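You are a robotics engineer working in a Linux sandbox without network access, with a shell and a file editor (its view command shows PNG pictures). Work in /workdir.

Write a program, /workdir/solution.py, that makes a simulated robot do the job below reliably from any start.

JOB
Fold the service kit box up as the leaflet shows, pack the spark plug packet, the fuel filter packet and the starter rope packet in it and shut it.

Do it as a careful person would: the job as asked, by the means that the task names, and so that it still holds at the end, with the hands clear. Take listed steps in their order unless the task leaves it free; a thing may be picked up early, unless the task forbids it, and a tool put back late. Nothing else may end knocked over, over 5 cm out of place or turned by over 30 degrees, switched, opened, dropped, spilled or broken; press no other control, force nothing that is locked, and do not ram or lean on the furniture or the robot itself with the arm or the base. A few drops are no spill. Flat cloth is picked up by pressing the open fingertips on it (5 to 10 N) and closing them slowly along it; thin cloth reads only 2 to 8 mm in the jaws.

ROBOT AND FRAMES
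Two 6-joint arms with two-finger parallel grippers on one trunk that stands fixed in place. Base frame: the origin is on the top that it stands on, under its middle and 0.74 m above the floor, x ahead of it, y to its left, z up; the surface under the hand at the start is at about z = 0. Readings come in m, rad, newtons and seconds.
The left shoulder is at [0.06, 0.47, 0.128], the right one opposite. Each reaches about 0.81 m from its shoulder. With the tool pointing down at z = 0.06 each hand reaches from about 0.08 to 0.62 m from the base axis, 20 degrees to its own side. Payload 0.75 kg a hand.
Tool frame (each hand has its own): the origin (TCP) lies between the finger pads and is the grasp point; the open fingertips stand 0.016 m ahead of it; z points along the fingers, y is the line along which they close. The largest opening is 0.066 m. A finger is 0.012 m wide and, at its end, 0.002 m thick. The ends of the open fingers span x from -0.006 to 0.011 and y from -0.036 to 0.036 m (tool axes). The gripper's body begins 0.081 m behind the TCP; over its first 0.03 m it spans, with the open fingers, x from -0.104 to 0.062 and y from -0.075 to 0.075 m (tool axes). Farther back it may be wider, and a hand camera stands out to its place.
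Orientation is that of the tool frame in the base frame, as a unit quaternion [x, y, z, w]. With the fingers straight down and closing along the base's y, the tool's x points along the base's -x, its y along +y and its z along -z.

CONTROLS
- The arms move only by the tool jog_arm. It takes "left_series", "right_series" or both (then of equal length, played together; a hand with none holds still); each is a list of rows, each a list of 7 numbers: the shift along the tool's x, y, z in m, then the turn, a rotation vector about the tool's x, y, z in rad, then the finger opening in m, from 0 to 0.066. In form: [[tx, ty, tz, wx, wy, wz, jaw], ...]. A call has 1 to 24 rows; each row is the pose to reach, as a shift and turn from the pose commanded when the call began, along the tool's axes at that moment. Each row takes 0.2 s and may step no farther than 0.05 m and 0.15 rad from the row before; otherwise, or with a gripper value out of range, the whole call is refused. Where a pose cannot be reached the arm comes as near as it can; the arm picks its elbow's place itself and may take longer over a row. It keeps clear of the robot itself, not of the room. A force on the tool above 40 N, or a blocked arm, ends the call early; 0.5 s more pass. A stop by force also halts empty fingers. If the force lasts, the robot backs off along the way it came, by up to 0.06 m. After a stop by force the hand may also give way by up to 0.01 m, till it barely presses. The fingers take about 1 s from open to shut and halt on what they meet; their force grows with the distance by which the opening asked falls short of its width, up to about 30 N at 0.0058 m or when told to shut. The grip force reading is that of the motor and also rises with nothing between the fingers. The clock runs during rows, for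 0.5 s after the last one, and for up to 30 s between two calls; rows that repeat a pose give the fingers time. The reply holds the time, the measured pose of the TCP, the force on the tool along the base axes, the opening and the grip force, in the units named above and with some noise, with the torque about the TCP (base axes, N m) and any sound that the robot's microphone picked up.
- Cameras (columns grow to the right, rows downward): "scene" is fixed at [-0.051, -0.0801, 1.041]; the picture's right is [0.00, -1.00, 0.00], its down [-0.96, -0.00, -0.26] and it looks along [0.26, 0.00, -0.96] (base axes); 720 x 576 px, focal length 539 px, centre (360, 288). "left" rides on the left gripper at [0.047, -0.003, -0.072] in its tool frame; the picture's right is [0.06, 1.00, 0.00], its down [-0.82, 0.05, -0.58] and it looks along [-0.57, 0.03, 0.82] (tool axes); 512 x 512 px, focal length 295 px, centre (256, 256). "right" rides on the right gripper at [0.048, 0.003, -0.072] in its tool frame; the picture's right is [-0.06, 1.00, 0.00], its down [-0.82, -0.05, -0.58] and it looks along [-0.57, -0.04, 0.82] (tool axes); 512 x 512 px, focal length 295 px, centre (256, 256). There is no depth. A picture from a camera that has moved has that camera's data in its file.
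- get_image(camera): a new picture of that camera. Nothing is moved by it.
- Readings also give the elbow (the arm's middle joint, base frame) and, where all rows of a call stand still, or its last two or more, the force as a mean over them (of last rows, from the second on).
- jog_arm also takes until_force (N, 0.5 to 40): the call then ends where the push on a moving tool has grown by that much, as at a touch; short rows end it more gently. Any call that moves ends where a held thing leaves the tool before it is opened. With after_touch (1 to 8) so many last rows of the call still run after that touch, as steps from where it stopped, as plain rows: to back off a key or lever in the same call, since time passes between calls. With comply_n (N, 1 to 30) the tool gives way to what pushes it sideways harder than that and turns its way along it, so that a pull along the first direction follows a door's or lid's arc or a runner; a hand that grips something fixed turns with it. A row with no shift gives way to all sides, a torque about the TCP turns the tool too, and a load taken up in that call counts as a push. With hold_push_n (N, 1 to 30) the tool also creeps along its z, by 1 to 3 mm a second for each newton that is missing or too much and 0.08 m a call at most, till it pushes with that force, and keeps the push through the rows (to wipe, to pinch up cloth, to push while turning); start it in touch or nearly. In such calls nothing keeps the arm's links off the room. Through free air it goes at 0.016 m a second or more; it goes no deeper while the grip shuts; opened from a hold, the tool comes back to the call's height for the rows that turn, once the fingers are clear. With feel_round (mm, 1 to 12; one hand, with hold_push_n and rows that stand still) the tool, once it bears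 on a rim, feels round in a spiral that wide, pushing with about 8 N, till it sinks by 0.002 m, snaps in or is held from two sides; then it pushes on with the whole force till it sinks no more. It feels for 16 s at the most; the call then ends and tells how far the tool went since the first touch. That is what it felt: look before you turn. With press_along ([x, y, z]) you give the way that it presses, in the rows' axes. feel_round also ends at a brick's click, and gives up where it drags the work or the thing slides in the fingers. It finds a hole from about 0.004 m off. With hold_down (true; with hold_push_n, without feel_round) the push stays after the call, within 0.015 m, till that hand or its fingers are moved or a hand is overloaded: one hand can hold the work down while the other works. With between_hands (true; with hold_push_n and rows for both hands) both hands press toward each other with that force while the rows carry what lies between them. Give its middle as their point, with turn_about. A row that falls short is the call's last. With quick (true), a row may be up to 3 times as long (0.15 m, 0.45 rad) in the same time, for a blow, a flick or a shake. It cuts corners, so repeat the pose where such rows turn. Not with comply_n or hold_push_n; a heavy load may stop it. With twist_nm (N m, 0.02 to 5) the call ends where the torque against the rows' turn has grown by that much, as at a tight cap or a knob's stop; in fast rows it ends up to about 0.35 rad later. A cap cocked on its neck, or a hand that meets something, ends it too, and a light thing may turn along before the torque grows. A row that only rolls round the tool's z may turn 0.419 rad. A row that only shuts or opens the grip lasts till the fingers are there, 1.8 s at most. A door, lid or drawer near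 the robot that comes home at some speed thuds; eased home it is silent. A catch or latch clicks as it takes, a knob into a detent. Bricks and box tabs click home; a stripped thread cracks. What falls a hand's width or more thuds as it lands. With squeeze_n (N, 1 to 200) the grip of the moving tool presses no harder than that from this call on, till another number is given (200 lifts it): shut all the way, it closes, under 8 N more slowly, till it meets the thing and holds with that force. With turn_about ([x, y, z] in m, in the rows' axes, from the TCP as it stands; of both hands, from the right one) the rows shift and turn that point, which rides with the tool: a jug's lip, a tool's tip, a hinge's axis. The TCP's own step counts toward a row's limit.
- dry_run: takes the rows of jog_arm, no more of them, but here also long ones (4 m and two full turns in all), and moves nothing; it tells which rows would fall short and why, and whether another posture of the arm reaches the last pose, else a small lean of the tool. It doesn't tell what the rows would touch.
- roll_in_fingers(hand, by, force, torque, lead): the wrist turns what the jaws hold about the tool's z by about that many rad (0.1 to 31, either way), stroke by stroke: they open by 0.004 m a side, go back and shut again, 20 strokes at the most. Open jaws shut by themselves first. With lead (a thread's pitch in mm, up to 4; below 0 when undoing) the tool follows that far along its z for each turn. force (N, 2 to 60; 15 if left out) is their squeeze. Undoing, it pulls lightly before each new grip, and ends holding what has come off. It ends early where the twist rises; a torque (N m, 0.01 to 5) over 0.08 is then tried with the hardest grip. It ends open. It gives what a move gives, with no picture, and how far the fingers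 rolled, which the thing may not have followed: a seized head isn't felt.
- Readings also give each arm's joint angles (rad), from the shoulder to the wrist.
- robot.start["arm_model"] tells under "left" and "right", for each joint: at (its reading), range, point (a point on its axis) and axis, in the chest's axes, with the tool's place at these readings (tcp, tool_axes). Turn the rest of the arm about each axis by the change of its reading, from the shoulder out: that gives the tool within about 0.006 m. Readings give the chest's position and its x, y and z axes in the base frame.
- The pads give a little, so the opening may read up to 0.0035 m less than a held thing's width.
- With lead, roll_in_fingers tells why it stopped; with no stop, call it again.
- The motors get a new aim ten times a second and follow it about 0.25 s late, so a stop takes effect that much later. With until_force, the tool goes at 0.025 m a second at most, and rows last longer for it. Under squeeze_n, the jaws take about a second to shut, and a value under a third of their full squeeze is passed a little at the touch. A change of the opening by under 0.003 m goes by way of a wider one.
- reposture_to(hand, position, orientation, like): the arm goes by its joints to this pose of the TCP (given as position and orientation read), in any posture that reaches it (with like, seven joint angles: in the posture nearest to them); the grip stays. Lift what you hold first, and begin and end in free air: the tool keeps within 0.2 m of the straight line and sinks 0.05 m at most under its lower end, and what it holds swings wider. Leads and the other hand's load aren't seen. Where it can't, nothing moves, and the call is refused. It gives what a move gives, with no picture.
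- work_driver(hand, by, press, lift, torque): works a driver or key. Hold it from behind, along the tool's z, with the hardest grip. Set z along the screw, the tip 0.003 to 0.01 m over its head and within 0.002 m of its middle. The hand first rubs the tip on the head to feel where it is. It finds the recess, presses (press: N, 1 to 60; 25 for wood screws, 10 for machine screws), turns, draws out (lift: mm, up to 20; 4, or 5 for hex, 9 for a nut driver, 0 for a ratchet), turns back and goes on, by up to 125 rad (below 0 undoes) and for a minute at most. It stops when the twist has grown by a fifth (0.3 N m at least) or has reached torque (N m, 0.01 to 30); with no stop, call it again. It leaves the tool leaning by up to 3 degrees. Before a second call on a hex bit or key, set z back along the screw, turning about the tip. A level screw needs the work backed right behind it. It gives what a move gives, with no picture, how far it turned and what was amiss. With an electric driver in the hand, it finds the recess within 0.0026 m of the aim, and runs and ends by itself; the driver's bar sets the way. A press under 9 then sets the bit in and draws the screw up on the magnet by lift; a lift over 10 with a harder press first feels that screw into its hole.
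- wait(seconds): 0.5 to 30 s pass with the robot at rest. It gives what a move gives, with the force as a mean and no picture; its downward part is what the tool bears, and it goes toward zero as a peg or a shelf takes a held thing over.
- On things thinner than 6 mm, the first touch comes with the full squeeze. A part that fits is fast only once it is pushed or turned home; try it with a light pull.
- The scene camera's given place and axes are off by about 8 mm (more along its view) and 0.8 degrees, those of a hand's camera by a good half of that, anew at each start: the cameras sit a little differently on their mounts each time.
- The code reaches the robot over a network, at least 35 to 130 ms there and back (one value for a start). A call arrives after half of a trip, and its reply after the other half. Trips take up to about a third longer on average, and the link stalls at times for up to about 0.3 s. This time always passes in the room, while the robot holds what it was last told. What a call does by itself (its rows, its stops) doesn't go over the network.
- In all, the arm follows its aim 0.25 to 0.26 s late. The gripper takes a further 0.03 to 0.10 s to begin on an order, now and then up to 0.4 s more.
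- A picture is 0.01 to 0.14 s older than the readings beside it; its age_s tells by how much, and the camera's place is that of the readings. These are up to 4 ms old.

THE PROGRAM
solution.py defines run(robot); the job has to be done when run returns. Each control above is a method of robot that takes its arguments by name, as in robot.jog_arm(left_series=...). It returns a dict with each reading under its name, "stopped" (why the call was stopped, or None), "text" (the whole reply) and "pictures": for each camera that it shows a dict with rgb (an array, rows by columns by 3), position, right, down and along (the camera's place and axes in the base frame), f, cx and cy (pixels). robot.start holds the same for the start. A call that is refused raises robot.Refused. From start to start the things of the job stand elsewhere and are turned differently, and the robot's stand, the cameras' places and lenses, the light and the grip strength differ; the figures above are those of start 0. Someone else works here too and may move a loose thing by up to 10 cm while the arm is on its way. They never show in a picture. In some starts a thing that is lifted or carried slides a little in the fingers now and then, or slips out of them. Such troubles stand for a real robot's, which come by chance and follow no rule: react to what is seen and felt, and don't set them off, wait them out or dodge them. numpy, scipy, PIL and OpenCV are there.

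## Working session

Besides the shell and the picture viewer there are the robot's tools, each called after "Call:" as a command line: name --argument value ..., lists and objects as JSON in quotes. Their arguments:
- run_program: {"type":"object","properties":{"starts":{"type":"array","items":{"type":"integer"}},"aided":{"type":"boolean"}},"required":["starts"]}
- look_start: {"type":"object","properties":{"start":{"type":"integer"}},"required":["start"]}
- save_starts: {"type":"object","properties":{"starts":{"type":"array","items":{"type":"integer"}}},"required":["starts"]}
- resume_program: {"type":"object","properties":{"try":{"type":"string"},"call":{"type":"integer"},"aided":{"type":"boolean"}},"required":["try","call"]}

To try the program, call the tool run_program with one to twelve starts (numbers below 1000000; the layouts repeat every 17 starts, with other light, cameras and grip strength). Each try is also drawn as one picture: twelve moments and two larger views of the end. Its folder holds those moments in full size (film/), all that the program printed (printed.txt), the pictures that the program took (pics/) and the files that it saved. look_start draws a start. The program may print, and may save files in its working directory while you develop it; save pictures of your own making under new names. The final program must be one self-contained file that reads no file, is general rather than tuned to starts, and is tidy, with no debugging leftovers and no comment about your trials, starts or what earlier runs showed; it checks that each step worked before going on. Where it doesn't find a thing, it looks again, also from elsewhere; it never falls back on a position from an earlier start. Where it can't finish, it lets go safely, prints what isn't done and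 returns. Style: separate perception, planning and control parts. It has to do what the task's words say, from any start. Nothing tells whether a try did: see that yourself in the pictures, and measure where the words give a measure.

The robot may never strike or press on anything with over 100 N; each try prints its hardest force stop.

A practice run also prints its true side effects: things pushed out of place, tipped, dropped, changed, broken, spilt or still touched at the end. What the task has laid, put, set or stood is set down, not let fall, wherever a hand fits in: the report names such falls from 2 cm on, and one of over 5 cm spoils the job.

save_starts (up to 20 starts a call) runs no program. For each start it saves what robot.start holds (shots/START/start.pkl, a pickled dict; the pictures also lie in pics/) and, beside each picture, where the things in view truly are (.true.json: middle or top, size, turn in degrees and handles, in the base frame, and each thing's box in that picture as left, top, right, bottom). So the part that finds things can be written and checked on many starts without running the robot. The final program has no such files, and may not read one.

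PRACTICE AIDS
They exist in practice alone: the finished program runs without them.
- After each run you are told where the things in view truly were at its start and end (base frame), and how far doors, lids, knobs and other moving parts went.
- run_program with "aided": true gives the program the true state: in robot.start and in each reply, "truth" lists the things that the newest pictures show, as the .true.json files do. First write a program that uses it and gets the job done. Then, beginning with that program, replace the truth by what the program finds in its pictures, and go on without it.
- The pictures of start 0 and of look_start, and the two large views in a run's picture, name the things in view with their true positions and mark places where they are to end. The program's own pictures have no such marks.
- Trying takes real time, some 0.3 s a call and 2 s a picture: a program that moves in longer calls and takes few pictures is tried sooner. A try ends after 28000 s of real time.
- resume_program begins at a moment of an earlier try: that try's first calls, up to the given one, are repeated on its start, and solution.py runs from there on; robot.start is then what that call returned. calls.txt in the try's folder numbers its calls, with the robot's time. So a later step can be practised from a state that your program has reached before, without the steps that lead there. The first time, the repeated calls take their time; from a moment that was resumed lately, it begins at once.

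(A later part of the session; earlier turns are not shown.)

Call:
resume_program --try "025_start4" --call 48 --aided true

```text
start 4: the program ran to its end; ended at 206 s after 69 calls; force stops 0; side effects: none; picture: runs/028_start4/film.png
truly, at the start (base frame, m): service kit box middle [0.214, -0.144, 0.002], turned -38.0 degrees; spark plug packet middle [0.087, 0.098, 0.01], turned 172.0 degrees; service kit box inside top [0.215, -0.143, 0.003], turned -38.0 degrees; fuel filter packet middle [0.237, 0.162, 0.01], turned 120.0 degrees; starter rope packet middle [0.677, 0.152, 0.009], turned 20.0 degrees; service kit box right back ear middle [0.36, -0.153, 0.002], turned to 0.0 degrees (shut 90.0, open 0.0); service kit box right side middle [0.308, -0.219, 0.002], turned to 0.0 degrees (shut 90.0, open 0.0); box leaflet middle [0.549, -0.132, 0.133], turned -105.0 degrees; service kit box right lid wing middle [0.404, -0.081, 0.002], turned to 0.0 degrees (shut 90.0, open 0.0); service kit box lid flap middle [0.363, 0.044, 0.002], turned to 0.0 degrees (shut 90.0, open 0.0); service kit box right front ear middle [0.253, -0.287, 0.002], turned to -0.0 degrees (shut 90.0, open 0.0); service kit box back wall middle [0.267, -0.077, 0.002], turned to -0.0 degrees (shut 90.0, open 0.0); service kit box left lid wing middle [0.232, 0.055, 0.002], turned to 0.0 degrees (shut 90.0, open 0.0); service kit box lid middle [0.316, -0.015, 0.002], turned to -0.0 degrees (shut 90.0, open 0.0); service kit box front wall middle [0.16, -0.211, 0.002], turned to -0.0 degrees (shut 90.0, open 0.0); service kit box wall top middle [0.144, -0.232, 0.002], turned to -0.0 degrees (shut 90.0, open 0.0)
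truly, at the end (base frame, m): service kit box middle [0.185, -0.194, 0.002], turned -10.0 degrees; spark plug packet middle [0.087, 0.098, 0.01], turned 172.0 degrees; service kit box inside top [0.186, -0.192, 0.003], turned -10.0 degrees; fuel filter packet middle [0.237, 0.162, 0.01], turned 120.0 degrees; starter rope packet middle [0.677, 0.152, 0.009], turned 20.0 degrees; service kit box lid flap middle [0.229, 0.043, 0.002], turned to 0.7 degrees (shut 90.0, open 0.0); service kit box wall top middle [0.165, -0.304, 0.002], turned to -0.1 degrees (shut 90.0, open 0.0); service kit box front wall middle [0.17, -0.277, 0.002], turned to 0.1 degrees (shut 90.0, open 0.0); service kit box lid middle [0.215, -0.031, 0.002], turned to 0.1 degrees (shut 90.0, open 0.0); service kit box inner wall middle [0.16, -0.33, 0.002], turned to 0.1 degrees (shut 90.0, open 0.0); service kit box right front ear middle [0.287, -0.301, 0.002], turned to 0.2 degrees (shut 90.0, open 0.0); service kit box left lid wing middle [0.108, -0.009, 0.002], turned to 0.6 degrees (shut 90.0, open 0.0); service kit box right lid wing middle [0.323, -0.048, 0.004], turned to 8.5 degrees (shut 90.0, open 0.0); service kit box back wall middle [0.201, -0.11, 0.002], turned to -0.2 degrees (shut 90.0, open 0.0); service kit box left front ear middle [0.051, -0.258, 0.002], turned to 0.2 degrees (shut 90.0, open 0.0); service kit box right side middle [0.303, -0.215, 0.002], turned to 0.4 degrees (shut 90.0, open 0.0)
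truly, parts that move: service kit box right back ear turns from 90 (shut) to 0 (open) degrees: 0 at the start, 0 to 0.4 on the way, 0.3 at the end; service kit box right side turns from 90 (shut) to 0 (open) degrees: 0 at the start, 0 to 1.6 on the way, 0.4 at the end; service kit box right lid wing turns from 90 (shut) to 0 (open) degrees: 0 at the start, 0 to 29.1 on the way, 8.5 at the end; service kit box lid flap turns from 90 (shut) to 0 (open) degrees: 0 at the start, 0 to 0.7 on the way, 0.7 at the end; service kit box right front ear turns from 90 (shut) to 0 (open) degrees: -0 at the start, -0 to 0.4 on the way, 0.2 at the end; service kit box back wall turns from 90 (shut) to 0 (open) degrees: -0 at the start, -0.3 to 0.2 on the way, -0.2 at the end; service kit box left lid wing turns from 90 (shut) to 0 (open) degrees: 0 at the start, 0 to 0.8 on the way, 0.6 at the end; service kit box lid turns from 90 (shut) to 0 (open) degrees: -0 at the start, -0.2 to 0.2 on the way, 0.1 at the end
== left side right 0.97 0.03
   felt 0.4 [-11.4   9.4  31.3]
   w 59.0 [-6.2  9.2 30.8] 14.2
56   err [ 3.5 -4.5 -8.5] F [-2. -8.  3.] w 24.9 box [0.225, -0.198, 0.002] -9.0 0 
59 look box [0.238, -0.197, 0.002] -9.0 0 
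== right side right 1.0 0
   felt -0.4 [13.1  8.1  9.2]
   w 37.6 [4.3 0.4 7.2] 10.9
67   err [ -6.8  -7.5 -12. ] F [ 4. 10. -2.] w 0.0 box [0.224, -0.196, 0.002] -11.0 0 
   refit (180, np.float64(1.0))
70 look box [0.206, -0.189, 0.002] -11.0 0 
== left wing left 0.9460754160636847 0
   felt 0.2 [-8.6 16.5 19.8]
   w 58.2 [-5.7 14.7 18.4] 11.5
78   err [ 4.2  1.8 -8.6] F [-7. 12.  7.] w 26.2 box [0.204, -0.186, 0.002] -11.0 0 
81 look box [0.21, -0.191, 0.002] -11.0 0 
== right wing right 1.0 0
   felt 0.1 [14.4 14.4  9.9]
   w 35.7 [5.1 3.3 8.9] 12.8
90   err [ 1.2 -5.4 -5.7] F [ 6. 15.  8.] w 35.6 box [0.192, -0.191, 0.002] -12.0 0 RLW=29
   refit (56, np.float64(0.8484848484848485))
93 look box [0.186, -0.19, 0.002] -11.0 0 RLW=8
== flap left 1.0 0
   felt 0.6 [-6.6 20.  17.6]
   w 64.0 [-1.3  8.1 22.1] 13.1
103   err [-1.1 -3.  -6.3] F [-7. 15.  7.] w 35.5 box [0.185, -0.181, 0.002] -10.0 0 RLW=8
106 look box [0.185, -0.194, 0.002] -10.0 0 RLW=8
== inner wall right -0.17313546797017274 0.022
   [109] right hand out of reach, approached as far as the arm can row 4 (row 4: the arm would meet the robot's body; short by 0.011 m and 0.0 rad)
   felt 3.8 [-6.3 -6.3 -1.9]
   w 0.3 [ 0.2 -2.1  1.6] 18.2
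114   err [-0.3  2.5  7.4] F [ -3. -10.  -0.] w 0.3 box [0.185, -0.194, 0.002] -10.0 0 RLW=8
117 look box [0.185, -0.194, 0.002] -10.0 0 RLW=8
```

```bash
cd /workdir && ls -la . src dev && wc -l src/*.py dev/*.py solution.py
```

```text
.:
total 52
drwxr-xr-x  9 agent agent 4096 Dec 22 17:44 .
drwxr-xr-x 22 root  root  4096 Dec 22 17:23 ..
-rwxr-xr-x  1 agent agent   57 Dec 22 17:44 build.sh
drwxr-xr-x  3 agent agent 4096 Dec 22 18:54 dev
-rw-r--r--  1 agent agent 1477 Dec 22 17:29 geo.py
drwxr-xr-x  2 agent agent 4096 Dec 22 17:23 pics
drwxr-xr-x 31 agent agent 4096 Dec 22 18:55 runs
drwxr-xr-x 19 agent agent 4096 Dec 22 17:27 shots
-rw-r--r--  1 agent agent 1209 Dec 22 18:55 solution.py
drwxr-xr-x  2 agent agent 4096 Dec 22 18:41 src
drwxr-xr-x  3 agent agent 4096 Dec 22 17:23 start0
drwxr-xr-x  2 agent agent 4096 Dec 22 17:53 v

dev:
total 57016
drwxr-xr-x 3 agent agent     4096 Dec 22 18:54 .
drwxr-xr-x 9 agent agent     4096 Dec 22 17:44 ..
drwxr-xr-x 2 agent agent     4096 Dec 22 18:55 __pycache__
-rw-r--r-- 1 agent agent 58211185 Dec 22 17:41 ba.pkl
-rw-r--r-- 1 agent agent     5623 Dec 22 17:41 ba.py
-rw-r--r-- 1 agent agent     2282 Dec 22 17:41 cal.py
-rw-r--r-- 1 agent agent    72513 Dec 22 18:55 core.py
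-rw-r--r-- 1 agent agent    10690 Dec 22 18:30 ex.py
-rw-r--r-- 1 agent agent     1129 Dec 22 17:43 f2.py
-rw-r--r-- 1 agent agent      911 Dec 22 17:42 fing.py
-rw-r--r-- 1 agent agent      783 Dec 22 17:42 fr.py
-rw-r--r-- 1 agent agent     3175 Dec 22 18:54 h.py
-rw-r--r-- 1 agent agent     1547 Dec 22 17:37 kin0.py
-rw-r--r-- 1 agent agent     1348 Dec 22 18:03 kp.py
-rw-r--r-- 1 agent agent      538 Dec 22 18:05 kp2.py
-rw-r--r-- 1 agent agent      727 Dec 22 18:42 lg.py
-rw-r--r-- 1 agent agent     3427 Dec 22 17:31 lib0.py
-rw-r--r-- 1 agent agent      553 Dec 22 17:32 mont.py
-rw-r--r-- 1 agent agent     1724 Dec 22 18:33 ov.py
-rw-r--r-- 1 agent agent     1139 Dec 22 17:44 t_est.py
-rw-r--r-- 1 agent agent     1354 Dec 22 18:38 t_plan.py
-rw-r--r-- 1 agent agent      834 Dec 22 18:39 t_plan2.py
-rw-r--r-- 1 agent agent     3070 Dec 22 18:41 w.py

src:
total 96
drwxr-xr-x 2 agent agent  4096 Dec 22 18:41 .
drwxr-xr-x 9 agent agent  4096 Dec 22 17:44 ..
-rw-r--r-- 1 agent agent 14682 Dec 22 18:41 10_geometry.py
-rw-r--r-- 1 agent agent 12860 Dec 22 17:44 20_perception.py
-rw-r--r-- 1 agent agent 12333 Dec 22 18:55 30_strokes.py
-rw-r--r-- 1 agent agent 16884 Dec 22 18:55 40_planner.py
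-rw-r--r-- 1 agent agent  8473 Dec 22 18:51 50_servo.py
-rw-r--r-- 1 agent agent  7281 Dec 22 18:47 60_job.py
   351 src/10_geometry.py
   258 src/20_perception.py
   217 src/30_strokes.py
   287 src/40_planner.py
   168 src/50_servo.py
   162 src/60_job.py
    68 dev/ba.py
    28 dev/cal.py
  1443 dev/core.py
   151 dev/ex.py
    17 dev/f2.py
    16 dev/fing.py
    14 dev/fr.py
    47 dev/h.py
    30 dev/kin0.py
    27 dev/kp.py
     9 dev/kp2.py
    12 dev/lg.py
    61 dev/lib0.py
     9 dev/mont.py
    30 dev/ov.py
    17 dev/t_est.py
    19 dev/t_plan.py
    10 dev/t_plan2.py
    44 dev/w.py
    17 solution.py
  3512 total
```

```bash
cd /workdir && cat src/10_geometry.py src/30_strokes.py
```

```text
import itertools
from collections import namedtuple

import cv2
import numpy as np
from scipy.sparse import csgraph, csr_matrix
from scipy.spatial.distance import cdist
from scipy.spatial.transform import Rotation

# ======================================================================================
# Geometry: poses (4 x 4 matrices), the arms and the carton
# ======================================================================================

EX, EY, EZ = np.eye(3)
HANDS = ("left", "right")
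OTHER = {"left": "right", "right": "left"}
DEG = np.pi / 180


def unit(v):
    v = np.asarray(v, float)
    return v / np.maximum(np.linalg.norm(v, axis=-1, keepdims=True), 1e-12)


def rotation(vector):
    angle = max(float(np.dot(vector, vector)) ** 0.5, 1e-12)
    x, y, z = np.divide(vector, angle)
    K = np.array([[0, -z, y], [z, 0, -x], [-y, x, 0]])
    return np.eye(3) + np.sin(angle) * K + (1 - np.cos(angle)) * K @ K


def rotation_vector(matrix):
    return Rotation.from_matrix(matrix).as_rotvec()


def pose(position=(0, 0, 0), axes=np.eye(3)):
    T = np.eye(4)
    T[:3, :3], T[:3, 3] = axes, position
    return T


def inverse(T):
    return pose(-T[:3, :3].T @ T[:3, 3], T[:3, :3].T)


def transform(T, points):
    return np.asarray(points, float) @ T[:3, :3].T + T[:3, 3]


def _about(axis, angle):
    c, s = np.cos(angle), np.sin(angle)
    i, j = (axis + 1) % 3, (axis + 2) % 3
    R = np.zeros(np.shape(angle) + (3, 3))
    R[..., axis, axis] = 1
    R[..., i, i] = R[..., j, j] = c
    R[..., j, i], R[..., i, j] = s, -s
    return R


def table_pose(x, y, yaw):
    T = np.zeros(np.shape(yaw) + (4, 4))
    T[..., :3, :3], T[..., 0, 3], T[..., 1, 3], T[..., 3, 3] = _about(2, yaw), x, y, 1
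    return T


def table_place(T):
    return np.array([T[0, 3], T[1, 3], np.arctan2(T[1, 0], T[0, 0])])


def raised(T, height):
    return pose(height * EZ) @ T


def turn_about(point, vector):
    R = rotation(vector)
    return pose(point - R @ point, R)


def tool_axes(pointing, closing):
    """Tool orientation from the way the fingers point and the line along which they close."""
    z = unit(pointing)
    y = unit(closing - z * (z @ closing))
    return np.column_stack([np.cross(y, z), y, z])


def blend(A, B, t):
    turn = rotation_vector(A[:3, :3].T @ B[:3, :3])
    return pose(A[:3, 3] + t * (B[:3, 3] - A[:3, 3]), A[:3, :3] @ rotation(t * turn))


def wrap(angle):
    return (angle + np.pi) % (2 * np.pi) - np.pi


# ---- arms ----------------------------------------------------------------------------

SHOULDER = {"left": np.array([0.06, 0.47, 0.128]), "right": np.array([0.06, -0.47, 0.128])}
SENSE = {"left": -1.0, "right": 1.0}
UPPER_ARM, FOREARM, HAND_LENGTH, ELBOW_SET = 0.3059, 0.3, 0.2, 0.1962
JOINT_LOW = np.array([-2.9, -1.7, 0.35, -2.0, 0.3, -2.95])
JOINT_HIGH = np.array([2.9, 1.14, 3.0, 2.0, 2.1, 2.95])
JOINT_STIFFNESS = np.array([155, 260, 230, 55, 62, 30.0])      # N m per rad
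JAW_OPEN = 0.066
TIP = np.array([0.0035, 0.0, 0.0155])      # middle of the shut fingertips in the tool frame
NO_FORCE = np.zeros(3)

Waypoint = namedtuple("Waypoint", "pose jaw force", defaults=(None, NO_FORCE))


def arm_chain(hand, q):
    """Tool poses, elbows and wrists for joint angles q (..., 6)."""
    q, s = np.asarray(q, float), SENSE[hand]
    waist = _about(2, s * q[..., 0])
    elbow = SHOULDER[hand] + UPPER_ARM * (waist @ _about(1, q[..., 1] + ELBOW_SET))[..., 2]
    forearm = waist @ _about(1, q[..., 1] + q[..., 2])
    wrist = elbow + FOREARM * forearm[..., 2]
    R = forearm @ _about(2, s * q[..., 3]) @ _about(1, q[..., 4]) @ _about(2, s * q[..., 5])
    T = np.zeros(q.shape[:-1] + (4, 4))
    T[..., :3, :3], T[..., :3, 3], T[..., 3, 3] = R, wrist + HAND_LENGTH * R[..., 2], 1
    return T, elbow, wrist


def forward(hand, q):
    return arm_chain(hand, q)[0]


def solve_joints(hand, T):
    """Joint angles (elbow up, wrist bent forward) for tool poses T (..., 4, 4); a pose out of
    reach gives the stretched arm, which lies outside the joint limits."""
    s, R = SENSE[hand], T[..., :3, :3]
    d = T[..., :3, 3] - HAND_LENGTH * R[..., 2] - SHOULDER[hand]
    yaw = np.arctan2(d[..., 1], d[..., 0])
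    cos = np.clip(((d * d).sum(-1) - UPPER_ARM ** 2 - FOREARM ** 2) / (2 * UPPER_ARM * FOREARM), -1, 1)
    bend = np.arccos(cos)
    lift = (np.arctan2(np.hypot(d[..., 0], d[..., 1]), d[..., 2])
            - np.arctan2(FOREARM * np.sin(bend), UPPER_ARM + FOREARM * cos))
    M = np.swapaxes(_about(2, yaw) @ _about(1, lift + bend), -1, -2) @ R
    return np.stack([s * yaw, lift - ELBOW_SET, bend + ELBOW_SET, s * np.arctan2(M[..., 1, 2], M[..., 0, 2]),
                     np.arccos(np.clip(M[..., 2, 2], -1, 1)), s * np.arctan2(M[..., 2, 1], -M[..., 2, 0])], -1)


def joint_margin(q):
    return np.minimum(q - JOINT_LOW, JOINT_HIGH - q).min(-1)


def joint_axes(hand, q):
    """Direction of each joint's axis and a point on it."""
    (T, elbow, wrist), s = arm_chain(hand, q), SENSE[hand]
    waist = _about(2, s * q[0])
    forearm = waist @ _about(1, q[1] + q[2])
    axes = [s * EZ, waist[:, 1], waist[:, 1], s * forearm[:, 2], (forearm @ _about(2, s * q[3]))[:, 1], s * T[:3, 2]]
    return np.array(axes), np.array([SHOULDER[hand], SHOULDER[hand], elbow, wrist, wrist, wrist])


def gravity_torque(hand, q):
    (T, elbow, wrist), (axes, points) = arm_chain(hand, q), joint_axes(hand, q)
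    links = [(0.8, 0.35 * SHOULDER[hand] + 0.65 * elbow, 2), (0.75, 0.4 * elbow + 0.6 * wrist, 3),
             (0.65, wrist + T[:3, :3] @ [-0.01, 0, 0.085], 6)]
    torque = np.zeros(6)
    for mass, centre, n in links:
        torque[:n] += (np.cross(centre - points[:n], -9.81 * mass * EZ) * axes[:n]).sum(1)
    return torque


def joint_torque(hand, q, force):
    """What the joints must bear for the fingertips to exert force."""
    axes, points = joint_axes(hand, q)
    return np.cross(axes, transform(forward(hand, q), TIP) - points) @ force


def fingertip(side, jaw):
    """Middle of one fingertip's inner edge in the tool frame; side 0 gives the point between both."""
    return TIP + side * jaw / 2 * EY


def tool_at(point, axes, tool_point=TIP):
    """The tool pose that puts tool_point on point."""
    return pose(np.asarray(point, float) - axes @ tool_point, axes)


# Balls that enclose the robot: x, y, z in the tool frame and radius, in mm.
_FINGER = np.array([(3.5, 2, 10, 5.5), (3.5, 3.5, 0, 8), (3.5, 6, -15, 11), (3.5, 9, -34, 15), (3.5, 13, -55, 19),
                    (0, 21, -72, 20)])
_PALM = np.array([(0, y, -93, 29) for y in (-50, -25, 0, 25, 50)]
                 + [(47, 0, -72, 22), (-82, 0, -108, 31), (-48, 0, -112, 28), (0, 0, -130, 36), (0, 0, -168, 36), (0, 0, -200, 40)])
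GRIPPER_BALLS = np.vstack([np.stack([_FINGER, _FINGER * [1, -1, 1, 1]], 1).reshape(-1, 4), _PALM]) / 1000
JAW_TRAVEL = np.outer([0.5, -0.5] * len(_FINGER) + [0] * len(_PALM), EY)
ABOVE_TIPS, ABOVE_FINGERS = slice(4, None), slice(2 * len(_FINGER), None)


def balls_of(centres, radius):
    return np.concatenate([centres, np.broadcast_to(radius, np.shape(centres)[:-1])[..., None]], -1)


def gripper_balls(T, jaw):
    local = GRIPPER_BALLS[:, :3] + np.asarray(jaw, float)[..., None, None] * JAW_TRAVEL
    return balls_of(local @ np.swapaxes(T[..., :3, :3], -1, -2) + T[..., None, :3, 3], GRIPPER_BALLS[:, 3])


def arm_balls(hand, q, jaw):
    T, elbow, wrist = arm_chain(hand, q)
    links = [wrist + t * (elbow - wrist) for t in (0.17, 0.34, 0.5, 0.67, 0.84, 1)]
    links += [elbow + t * (SHOULDER[hand] - elbow) for t in (0.2, 0.4)]
    return np.concatenate([gripper_balls(T, jaw), balls_of(np.stack(links, -2), 0.045)], -2)


def gap_between(balls, others):
    """Least gap between each group of balls (..., n, 4) and the others (m, 4)."""
    others = np.reshape(others, (-1, 4))
    if not len(others):
        return np.ones(balls.shape[:-2])
    parts = np.array_split(balls.reshape(-1, 4), 1 + balls.size * len(others) // 4000000)
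    gaps = np.concatenate([(cdist(part[:, :3], others[:, :3]) - others[:, 3]).min(1) - part[:, 3] for part in parts])
    return gaps.reshape(balls.shape[:-1]).min(-1)


# ---- carton --------------------------------------------------------------------------
# Carton frame: origin on the table under the middle of the floor, x across, y towards the lid.

CARD = 0.003
HALF_WIDTH, HALF_DEPTH, WALL_HEIGHT = 0.0965, 0.0616, 0.048
EAR_HINGE, WING_HINGE, LID_HINGE, FLAP_HINGE = 0.0584, 0.092, 0.1085, 0.2216

Panel = namedtuple("Panel", "parent hinge outward outline cut")


def _panel(parent, hinge, outward, corners, creases, mirror=1):
    """corners run anticlockwise, in mm on the flat blank; creases numbers the sides that are not cut."""
    outline = np.array(corners, float) * [mirror, 1] / 1000
    cut = [(outline[i], outline[(i + 1) % len(outline)])[::mirror] for i in range(len(outline)) if i not in creases]
    return Panel(parent, np.array([hinge[0] * mirror, hinge[1], CARD / 2]),
                 np.array([outward[0] * mirror, outward[1], 0.0]), outline[::mirror], cut)


def _both_halves(corners):
    return corners + [(-x, y) for x, y in corners[::-1]]


def _blank():
    floor = _panel(None, (0, 0), (0, 1), _both_halves([(96.5, -61.6), (96.5, 61.6)]), range(4))
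    for x0, x1 in ((0.035, 0.0715), (-0.0715, -0.035)):
        slot = np.array([(x0, -0.0528), (x1, -0.0528), (x1, -0.0571), (x0, -0.0571)])
        floor.cut.extend(zip(slot, np.roll(slot, -1, 0)))
    panels = {
        "floor": floor,
        "front wall": _panel("floor", (0, -HALF_DEPTH), (0, -1), _both_halves([(98.2, -109.2), (98.2, -61.6)]), (1, 3)),
        "wall top": _panel("front wall", (0, -0.1087), (0, -1), _both_halves([(93.9, -115.6), (94.3, -109.2)]), (1, 3)),
        "inner wall": _panel("wall top", (0, -0.1156), (0, -1), _both_halves(
            [(36.2, -160.8), (37.2, -163.8), (69.4, -163.8), (70.4, -160.8), (91.2, -160.8), (93.9, -115.6)]), (5,)),
        "back wall": _panel("floor", (0, HALF_DEPTH), (0, 1), _both_halves([(96.9, 61.6), (96.9, 108.5)]), (1, 3)),
        "lid": _panel("back wall", (0, LID_HINGE), (0, 1), _both_halves([(93, 108.5), (93, 222.5)]), range(4)),
        "flap": _panel("lid", (0, FLAP_HINGE), (0, 1), _both_halves([(87.5, 222.5), (75.9, 261.8)]), (3,)),
    }
    for name, s in (("left", -1), ("right", 1)):
        side = name + " side"
        panels[side] = _panel("floor", (HALF_WIDTH, 0), (1, 0),
                              [(96.5, -58.4), (143.9, -58.4), (143.9, 58.4), (96.5, 58.4)], (0, 2, 3), s)
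        panels[name + " front ear"] = _panel(
            side, (0.121, -EAR_HINGE), (0, -1),
            [(99.9, -58.4), (99.9, -118.3), (131.9, -118.3), (142, -98.2), (142, -58.4)], (4,), s)
        panels[name + " back ear"] = _panel(
            side, (0.121, EAR_HINGE), (0, 1), [(99.9, 58.4), (142, 58.4), (142, 93.3), (132, 113.4), (99.9, 113.4)], (0,), s)
        panels[name + " wing"] = _panel(
            "lid", (WING_HINGE, 0.165), (1, 0), [(93, 115.5), (102.5, 117.7), (114.8, 129.4), (123.8, 143.3),
                                                 (131.5, 158.6), (131.5, 200.9), (93, 216)], (6,), s)
    return panels


PANELS = _blank()
FLAT = {name: 0.0 for name in PANELS}
HINGE_AXES = {name: np.cross(panel.outward, EZ) for name, panel in PANELS.items()}


def panel_pose(angles, name):
    """The pose that takes a panel's points from the flat blank to their folded places."""
    panel = PANELS[name]
    if panel.parent is None:
        return np.eye(4)
    return panel_pose(angles, panel.parent) @ turn_about(panel.hinge, angles[name] * HINGE_AXES[name])


def panel_poses(angles):
    return {name: panel_pose(angles, name) for name in PANELS}


def inside_outline(outline, points):
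    """Which of the points (..., 2) lie in the polygon."""
    a, b = outline, np.roll(outline, -1, 0)
    x, y = points[..., 0, None], points[..., 1, None]
    crossing = a[:, 0] + (y - a[:, 1]) * (b[:, 0] - a[:, 0]) / np.where(b[:, 1] == a[:, 1], 1, b[:, 1] - a[:, 1])
    return (((a[:, 1] > y) != (b[:, 1] > y)) & (x < crossing)).sum(-1) % 2 == 1


def along_segments(segments, spacing):
    """Evenly spread points on line segments, with the direction of the segment at each."""
    points, directions = [], []
    for a, b in segments:
        n = max(1, int(np.linalg.norm(b - a) / spacing))
        points.append(a + np.outer(np.arange(1, n + 1) / (n + 1), b - a))
        directions.append(np.tile(unit(b - a), (n, 1)))
    return np.vstack(points), np.vstack(directions)


def lifted(points, z):
    return np.concatenate([points, np.full(np.shape(points)[:-1] + (1,), z)], -1)


def _face_points(outline, spacing):
    low, high = outline.min(0), outline.max(0)
    counts = np.maximum(np.round((high - low) / spacing), 1).astype(int)
    grid = np.stack(np.meshgrid(*[(np.arange(n) + 0.5) / n for n in counts]), -1).reshape(-1, 2)
    points = low + grid * (high - low)
    return points[inside_outline(outline, points)]


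CUT_EDGES = {name: along_segments(panel.cut, 0.003) for name, panel in PANELS.items() if panel.cut}
FACE_POINTS = {name: _face_points(panel.outline, 0.012) for name, panel in PANELS.items()}
RIM_POINTS = {name: np.vstack([panel.outline, along_segments(zip(panel.outline, np.roll(panel.outline, -1, 0)), 0.012)[0]])
              for name, panel in PANELS.items()}


def carton_balls(angles, names=PANELS, table=np.eye(4)):
    """Small balls all over those parts of the named panels that stand above the table."""
    poses = panel_poses(angles)
    points = np.vstack([np.zeros((0, 3))] + [transform(poses[name], lifted(np.vstack([RIM_POINTS[name], FACE_POINTS[name]]), CARD / 2))
                                             for name in names])
    return balls_of(transform(table, points[points[:, 2] > 2 * CARD]), CARD / 2)


def carton_rim(angles):
    poses = panel_poses(angles)
    return np.vstack([transform(poses[name], lifted(RIM_POINTS[name], CARD / 2)) for name in PANELS])


# A crease is a spring that keeps part of any fold beyond its elastic range.
CREASE_STIFFNESS, CREASE_RANGE, CREASE_SET = 2.9, 14.5 * DEG, 0.585      # stiffness in N m per rad and m of crease


def rest_after(fold):
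    return max(0.0, CREASE_SET * (fold - CREASE_RANGE))


def crease_moment(name, angle, rest):
    length = np.ptp(PANELS[name].outline @ HINGE_AXES[name][:2])
    return CREASE_STIFFNESS * length * (angle - max(rest, rest_after(angle)))


# ---- other things --------------------------------------------------------------------

PACKETS = {"starter rope": (0.056, 0.046, 0.018), "fuel filter": (0.046, 0.030, 0.020), "spark plug": (0.075, 0.022, 0.020)}
LEAFLET = (0.420, 0.193, 0.265)      # a board that leans back along its own y
# ======================================================================================
# Planning: strokes, the tool paths that fold the carton (all in the carton's frame)
# ======================================================================================

Stroke = namedtuple("Stroke", "legs cost")       # legs: {name: waypoints}, in the order of play
# hold_points: where the other hand may press meanwhile; shapes: the fold angles on the way, last the angles at rest
Step = namedtuple("Step", "kind panel strokes hold_points shapes touched")

TILTS = ((0, 0), (18, 0.1), (-18, 0.1), (33, 0.25), (-33, 0.25))      # sideways tilt of the tool in degrees, and its cost
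FRONT = ("front wall", "wall top", "inner wall")
SIDES = {"left": -1, "right": 1}


def placed(T, waypoints):
    return [Waypoint(T @ point.pose, point.jaw, T[:3, :3] @ point.force) for point in waypoints]


def leaning(inward, lean, roll, tilt):
    """Tool axes that close along inward, lean back from it and tilt to the side; roll says which finger is inside."""
    return tool_axes(rotation(inward * tilt) @ (inward * np.sin(lean) - EZ * np.cos(lean)), roll * inward)


def tip_drop(axes):
    """How far the lowest corner of a fingertip lies under the middle of its inner edge."""
    return 0.005 * abs(axes[2, 0]) + 0.002 * abs(axes[2, 1])


def front_angles(wall, rolled):
    return dict(zip(FRONT, np.array([wall, rolled / 2, rolled / 2]) * DEG))


def at_rest(angles, folds):
    return {**angles, **{name: max(angles[name], rest_after(fold)) for name, fold in folds.items()}}


def folding_force(angles, folds, point):
    """The force at point that holds the creases at these folds."""
    levers, moments = [], []
    for name, fold in folds.items():
        T = panel_pose({**angles, **folds}, name)
        levers.append(np.cross(T[:3, :3] @ HINGE_AXES[name], point - transform(T, PANELS[name].hinge)))
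        moments.append(crease_moment(name, fold, angles[name]))
    return np.linalg.lstsq(np.array(levers), np.array(moments), rcond=0.25)[0]


def lift_stroke(edge, out, end, roll, tilt):
    """Lift a panel off the table: the outer fingertip comes up against its edge, the inner one presses the card
    down behind the crease, the jaws squeeze, and the hand tips over the inner fingertip."""
    edge, level, press = edge * [1, 1, 0] - 0.003 * out, 2.4 * DEG, -16 * EZ

    def sweeping(distance, height, force=NO_FORCE):
        axes = leaning(-out, level + 2.5 * DEG, roll, tilt)
        return Waypoint(tool_at(edge + distance * out + (height + tip_drop(axes)) * EZ, axes, fingertip(-roll, JAW_OPEN)), JAW_OPEN, force)

    def tipping(lean, jaw, force):
        axes = rotation(lean * np.cross(out, EZ)) @ leaning(-out, level, roll, tilt)
        return Waypoint(tool_at(edge - JAW_OPEN * out + (CARD + tip_drop(axes)) * EZ, axes, fingertip(roll, JAW_OPEN)), jaw, force)

    tipped = tipping(end, JAW_OPEN, NO_FORCE)
    return {"hover": [sweeping(0.011, 0.035)],
            "reach": [sweeping(0.011, 0.007), sweeping(0.01, 0), sweeping(0.009, 0, -4 * EZ), sweeping(0, 0, -4 * EZ)],
            "press": [tipping(0, JAW_OPEN, press)],
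            "rise": [tipping(lean, 0.0, press) for lean in np.r_[np.array([1.5, 3.5, 6]) * DEG, np.linspace(9 * DEG, end, 6)]],
            "leave": [tipped, Waypoint(raised(tipped.pose, 0.03), JAW_OPEN)]}


def fold_stroke(angles, name, edge, schedule, lean, roll, tilt):
    """Fold a lifted panel through the schedule of folds, with the outer finger behind the point edge."""
    out, depth = PANELS[name].outward, 0.011
    axes = leaning(-out, lean, roll, tilt)

    def tip(folds):
        T = panel_pose({**angles, **folds}, name)
        overhang = max(0.0, np.pi / 2 - lean - sum(folds.values()))
        point = transform(T, edge - depth * (out * np.cos(overhang) + EZ * np.sin(overhang)))
        return np.r_[point[:2], max(point[2], 0.003)]

    def at(point, jaw, force=NO_FORCE):
        return Waypoint(tool_at(point + (tip_drop(axes) - 0.001) * EZ, axes, fingertip(-roll, jaw)), jaw, force)

    first, last = tip({part: angles[part] for part in schedule[0]}), tip(schedule[-1])
    fold = [at(tip(folds), np.interp(sum(folds.values()), [50 * DEG, 100 * DEG], [JAW_OPEN, 0.03]),
               folding_force(angles, folds, tip(folds))) for folds in schedule]
    back = [at(tip(folds), 0.03) for folds in schedule[::-2] if sum(folds.values()) > 95 * DEG]
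    clear = np.r_[first[:2], max(last[2] + 0.03, 0.075)]
    return {"hover": [at(first + 0.02 * out + 0.045 * EZ, JAW_OPEN)],
            "reach": [at(first + 0.016 * out + 0.004 * EZ, JAW_OPEN), at(first + 0.004 * out, JAW_OPEN)],
            "fold": fold,
            "leave": back + [at(clear, 0.04), at(clear + 0.01 * out + 0.02 * EZ, JAW_OPEN)]}


def ear_stroke(angles, name, roll, tilt):
    """Pinch an ear from above, turn it about its crease well past square, and let it spring back."""
    ear, side = PANELS[name], PANELS[name].parent
    up = PANELS[side].outward
    grasp = ear.hinge * [0, 1, 1] + up * (HALF_WIDTH + 0.027) + 0.044 * ear.outward

    def at(side_angle, ear_angle, jaw, back=0.0):
        T = panel_pose({**angles, side: side_angle, name: ear_angle}, name)
        axes = tool_axes(rotation(EZ * tilt) @ -up, roll * EZ)
        return Waypoint(T @ tool_at(grasp + back * up, axes), jaw)

    start, stand, end = angles[name], angles[side], 165 * DEG
    return {"hover": [at(stand, start, JAW_OPEN, 0.05)],
            "reach": [at(stand, start, 0.04)],
            "fold": [at(np.interp(k, [0, 4], [stand, max(stand, 82 * DEG)]), e, 0.0)
                     for k, e in enumerate(np.linspace(start, end, 14))],
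            "back": [at(stand, e, 0.0) for e in np.linspace(end, 95 * DEG, 6)[1:]],
            "leave": [at(stand, 90 * DEG, 0.025), at(stand, 90 * DEG, 0.025, 0.05)]}


def roll_stroke(angles, x, roll, tilt):
    """Roll the inner wall over with the inner fingertip while the outer one backs the front wall, and pinch it home."""
    contact, backing = np.array([x, -0.1156 - 0.032, -0.001]), -HALF_DEPTH - CARD / 2

    def at(wall, rolled, lean, back=NO_FORCE, squeeze=0.0, loaded=True):
        folds = front_angles(wall, rolled)
        point = transform(panel_pose({**angles, **folds}, "inner wall"), contact) + back
        jaw = (0.039 if wall < 90 else point[1] - backing) / np.cos(lean * DEG)
        force = folding_force(angles, folds, point) if wall < 90 else np.array([0, np.interp(rolled, [95, 140], [4, 0]), -9])
        return Waypoint(tool_at(point, leaning(EY, lean * DEG, roll, tilt), fingertip(roll, jaw + 0.002)),
                        max(jaw - squeeze, 0), force * loaded)

    wall, rolled = angles["front wall"] / DEG, (angles["wall top"] + angles["inner wall"]) / DEG
    rising = [(wall + t * (88 - wall), rolled + t * (max(rolled, 85) - rolled)) for t in np.linspace(0, 1, 6)]
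    home = at(90, 180, 0, loaded=False)
    return {"hover": [at(wall, rolled, 35, np.array([0, -0.02, 0.03]), loaded=False)._replace(jaw=JAW_OPEN)],
            "reach": [at(wall, rolled, 35, -0.008 * EY, loaded=False)],
            "fold": [at(*state, 35) for state in rising] + [at(90, 97, 32), at(90, 115, 20, squeeze=0.001)],
            "roll": [at(90, r, lean, squeeze=0.002) for r, lean in ((125, 13), (135, 8), (145, 4), (155, 0), (165, 0), (180, 0))],
            "leave": [home._replace(jaw=0.03), Waypoint(raised(home.pose, 0.065), 0.03)]}


def _points(xs, ys):
    return np.array(list(itertools.product(xs, ys))) / 1000


def _family(name):
    return {name} | {child for child, panel in PANELS.items() if panel.parent == name}


def _flap_site(name):
    """Hinge point, length, places along the edge to work at, and hold points for a panel that starts on the table."""
    if name == "inner wall":
        return np.array([0, -0.112, 0]), 0.0488, (0, -0.022, 0.022), _points((-45, 0, 45), (-15, 10))
    hinge, s = PANELS[name].hinge, PANELS[name].outward[0]
    if name == "flap":
        return hinge, 0.0402, (0, -0.045, 0.045), _points((-50, 0, 50), (150,))
    if name.endswith("wing"):
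        return hinge + 0.015 * EY, 0.0395, (0,), _points((0, -35 * s), (140, 180))
    return hinge, 0.0474, (0, -0.03, 0.03), _points((-10 * s, -40 * s), (-30, 0, 30))


def lift_step(angles, name):
    (hinge, length, places, _), out = _flap_site(name), PANELS[name].outward
    end = (36 if name == "inner wall" else 28) * DEG
    folds = front_angles(0, 49) if name == "inner wall" else {name: 39 * DEG}
    strokes = [Stroke(lift_stroke(hinge + length * out + along * HINGE_AXES[name], out, end, roll, tilt * DEG), cost + abs(along))
               for along in places for roll in (1, -1) for tilt, cost in TILTS]
    return Step("lift", name, strokes, (), [angles, {**angles, **folds}, at_rest(angles, folds)], _family(name) | set(folds))


def fold_step(angles, name):
    (hinge, length, places, holds), out = _flap_site(name), PANELS[name].outward
    if name == "inner wall":
        wall, rolled = angles["front wall"] / DEG, (angles["wall top"] + angles["inner wall"]) / DEG
        schedule = [front_angles(max(wall, a), max(rolled, b)) for a, b in
                    ((0, 0), (8, 30), (18, 36), (28, 41), (38, 45), (48, 49), (58, 54), (68, 61), (77, 70), (85, 82), (89, 98))]
    else:
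        end = 139 if name.endswith("side") else 170
        schedule = [{name: a} for a in np.linspace(angles[name], end * DEG, 13)]
    edge = hinge * [1, 1, 0] + length * out
    strokes = [Stroke(fold_stroke(angles, name, edge + along * HINGE_AXES[name], schedule, lean * DEG, roll, tilt * DEG),
                      cost + abs(along) + (lean - 32) / 200)
               for along in places for lean in (32, 45) for roll in (1, -1) for tilt, cost in TILTS[:3]]
    shapes = [{**angles, **folds} for folds in schedule[::-3]] + [at_rest(angles, schedule[-1])]
    return Step("fold", name, strokes, holds, shapes, _family(name) | set(schedule[0]))


def ear_step(angles, name):
    s, side = PANELS[PANELS[name].parent].outward[0], PANELS[name].parent
    holds = np.vstack([_points((-10 * s, -45 * s), (-30, 0, 30)), _points((-50, 0, 50), (-135, -88, 88, 140, 190))])
    strokes = [Stroke(ear_stroke(angles, name, roll, tilt * DEG), cost) for roll in (1, -1) for tilt, cost in TILTS]
    shapes = [{**angles, name: a * DEG} for a in (0, 50, 90, 130, 165, 86)]
    return Step("ear", name, strokes, holds, shapes, {name, side})


def roll_step(angles, name):
    strokes = [Stroke(roll_stroke(angles, x, roll, tilt * DEG), cost + abs(x))
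               for x in (0, -0.025, 0.025) for roll in (1, -1) for tilt, cost in TILTS]
    shapes = [angles] + [{**angles, **front_angles(90, rolled)} for rolled in (60, 90, 130)]
    shapes.append({**angles, **front_angles(90, 180), **{part: 88 * DEG for part in PANELS if part.endswith(("side", "front ear"))}})
    return Step("roll", name, strokes, _points((-50, -20, 20, 50), (10, 25)), shapes,
                set(FRONT) | {"left front ear", "right front ear"})


Handle = namedtuple("Handle", "hover grip pinch cost")


def handles(angles):
    """Ways to slide the carton: both fingertips pressed on a small flat panel, or a pinch on a side wall."""
    found, lid_flat = [], angles["back wall"] + angles["lid"] < 3 * DEG
    for side, s in SIDES.items():
        spots = [((0.107, -0.087), 0), ((0.107, 0.086), 0)] if abs(angles[side + " side"]) < 3 * DEG else []
        spots += [((0.122, 0.177), 0.3)] if lid_flat and angles[side + " wing"] < 3 * DEG else []
        for ((x, y), cost), roll, (tilt, extra) in itertools.product(spots, (1, -1), TILTS):
            axes = leaning(EY, 0, roll, tilt * DEG)
            T = tool_at([s * x, y, CARD + tip_drop(axes)], axes)
            found.append(Handle(Waypoint(raised(T, 0.04), JAW_OPEN), Waypoint(T, 0.044, -14 * EZ), False, cost + extra))
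        for y, roll, (tilt, extra) in itertools.product((0, -0.025, 0.025) * int(angles[side + " side"] > 55 * DEG), (1, -1), TILTS):
            wall = panel_pose(angles, side + " side")
            axes = tool_axes(rotation(EZ * tilt * DEG) @ (-s * EX), roll * EZ)
            hover, grip = (wall @ tool_at([s * (HALF_WIDTH + height), y, CARD / 2], axes) for height in (0.08, 0.025))
            found.append(Handle(Waypoint(hover, 0.045), Waypoint(grip, 0.03), True, extra + 4 * abs(y)))
    return found
```

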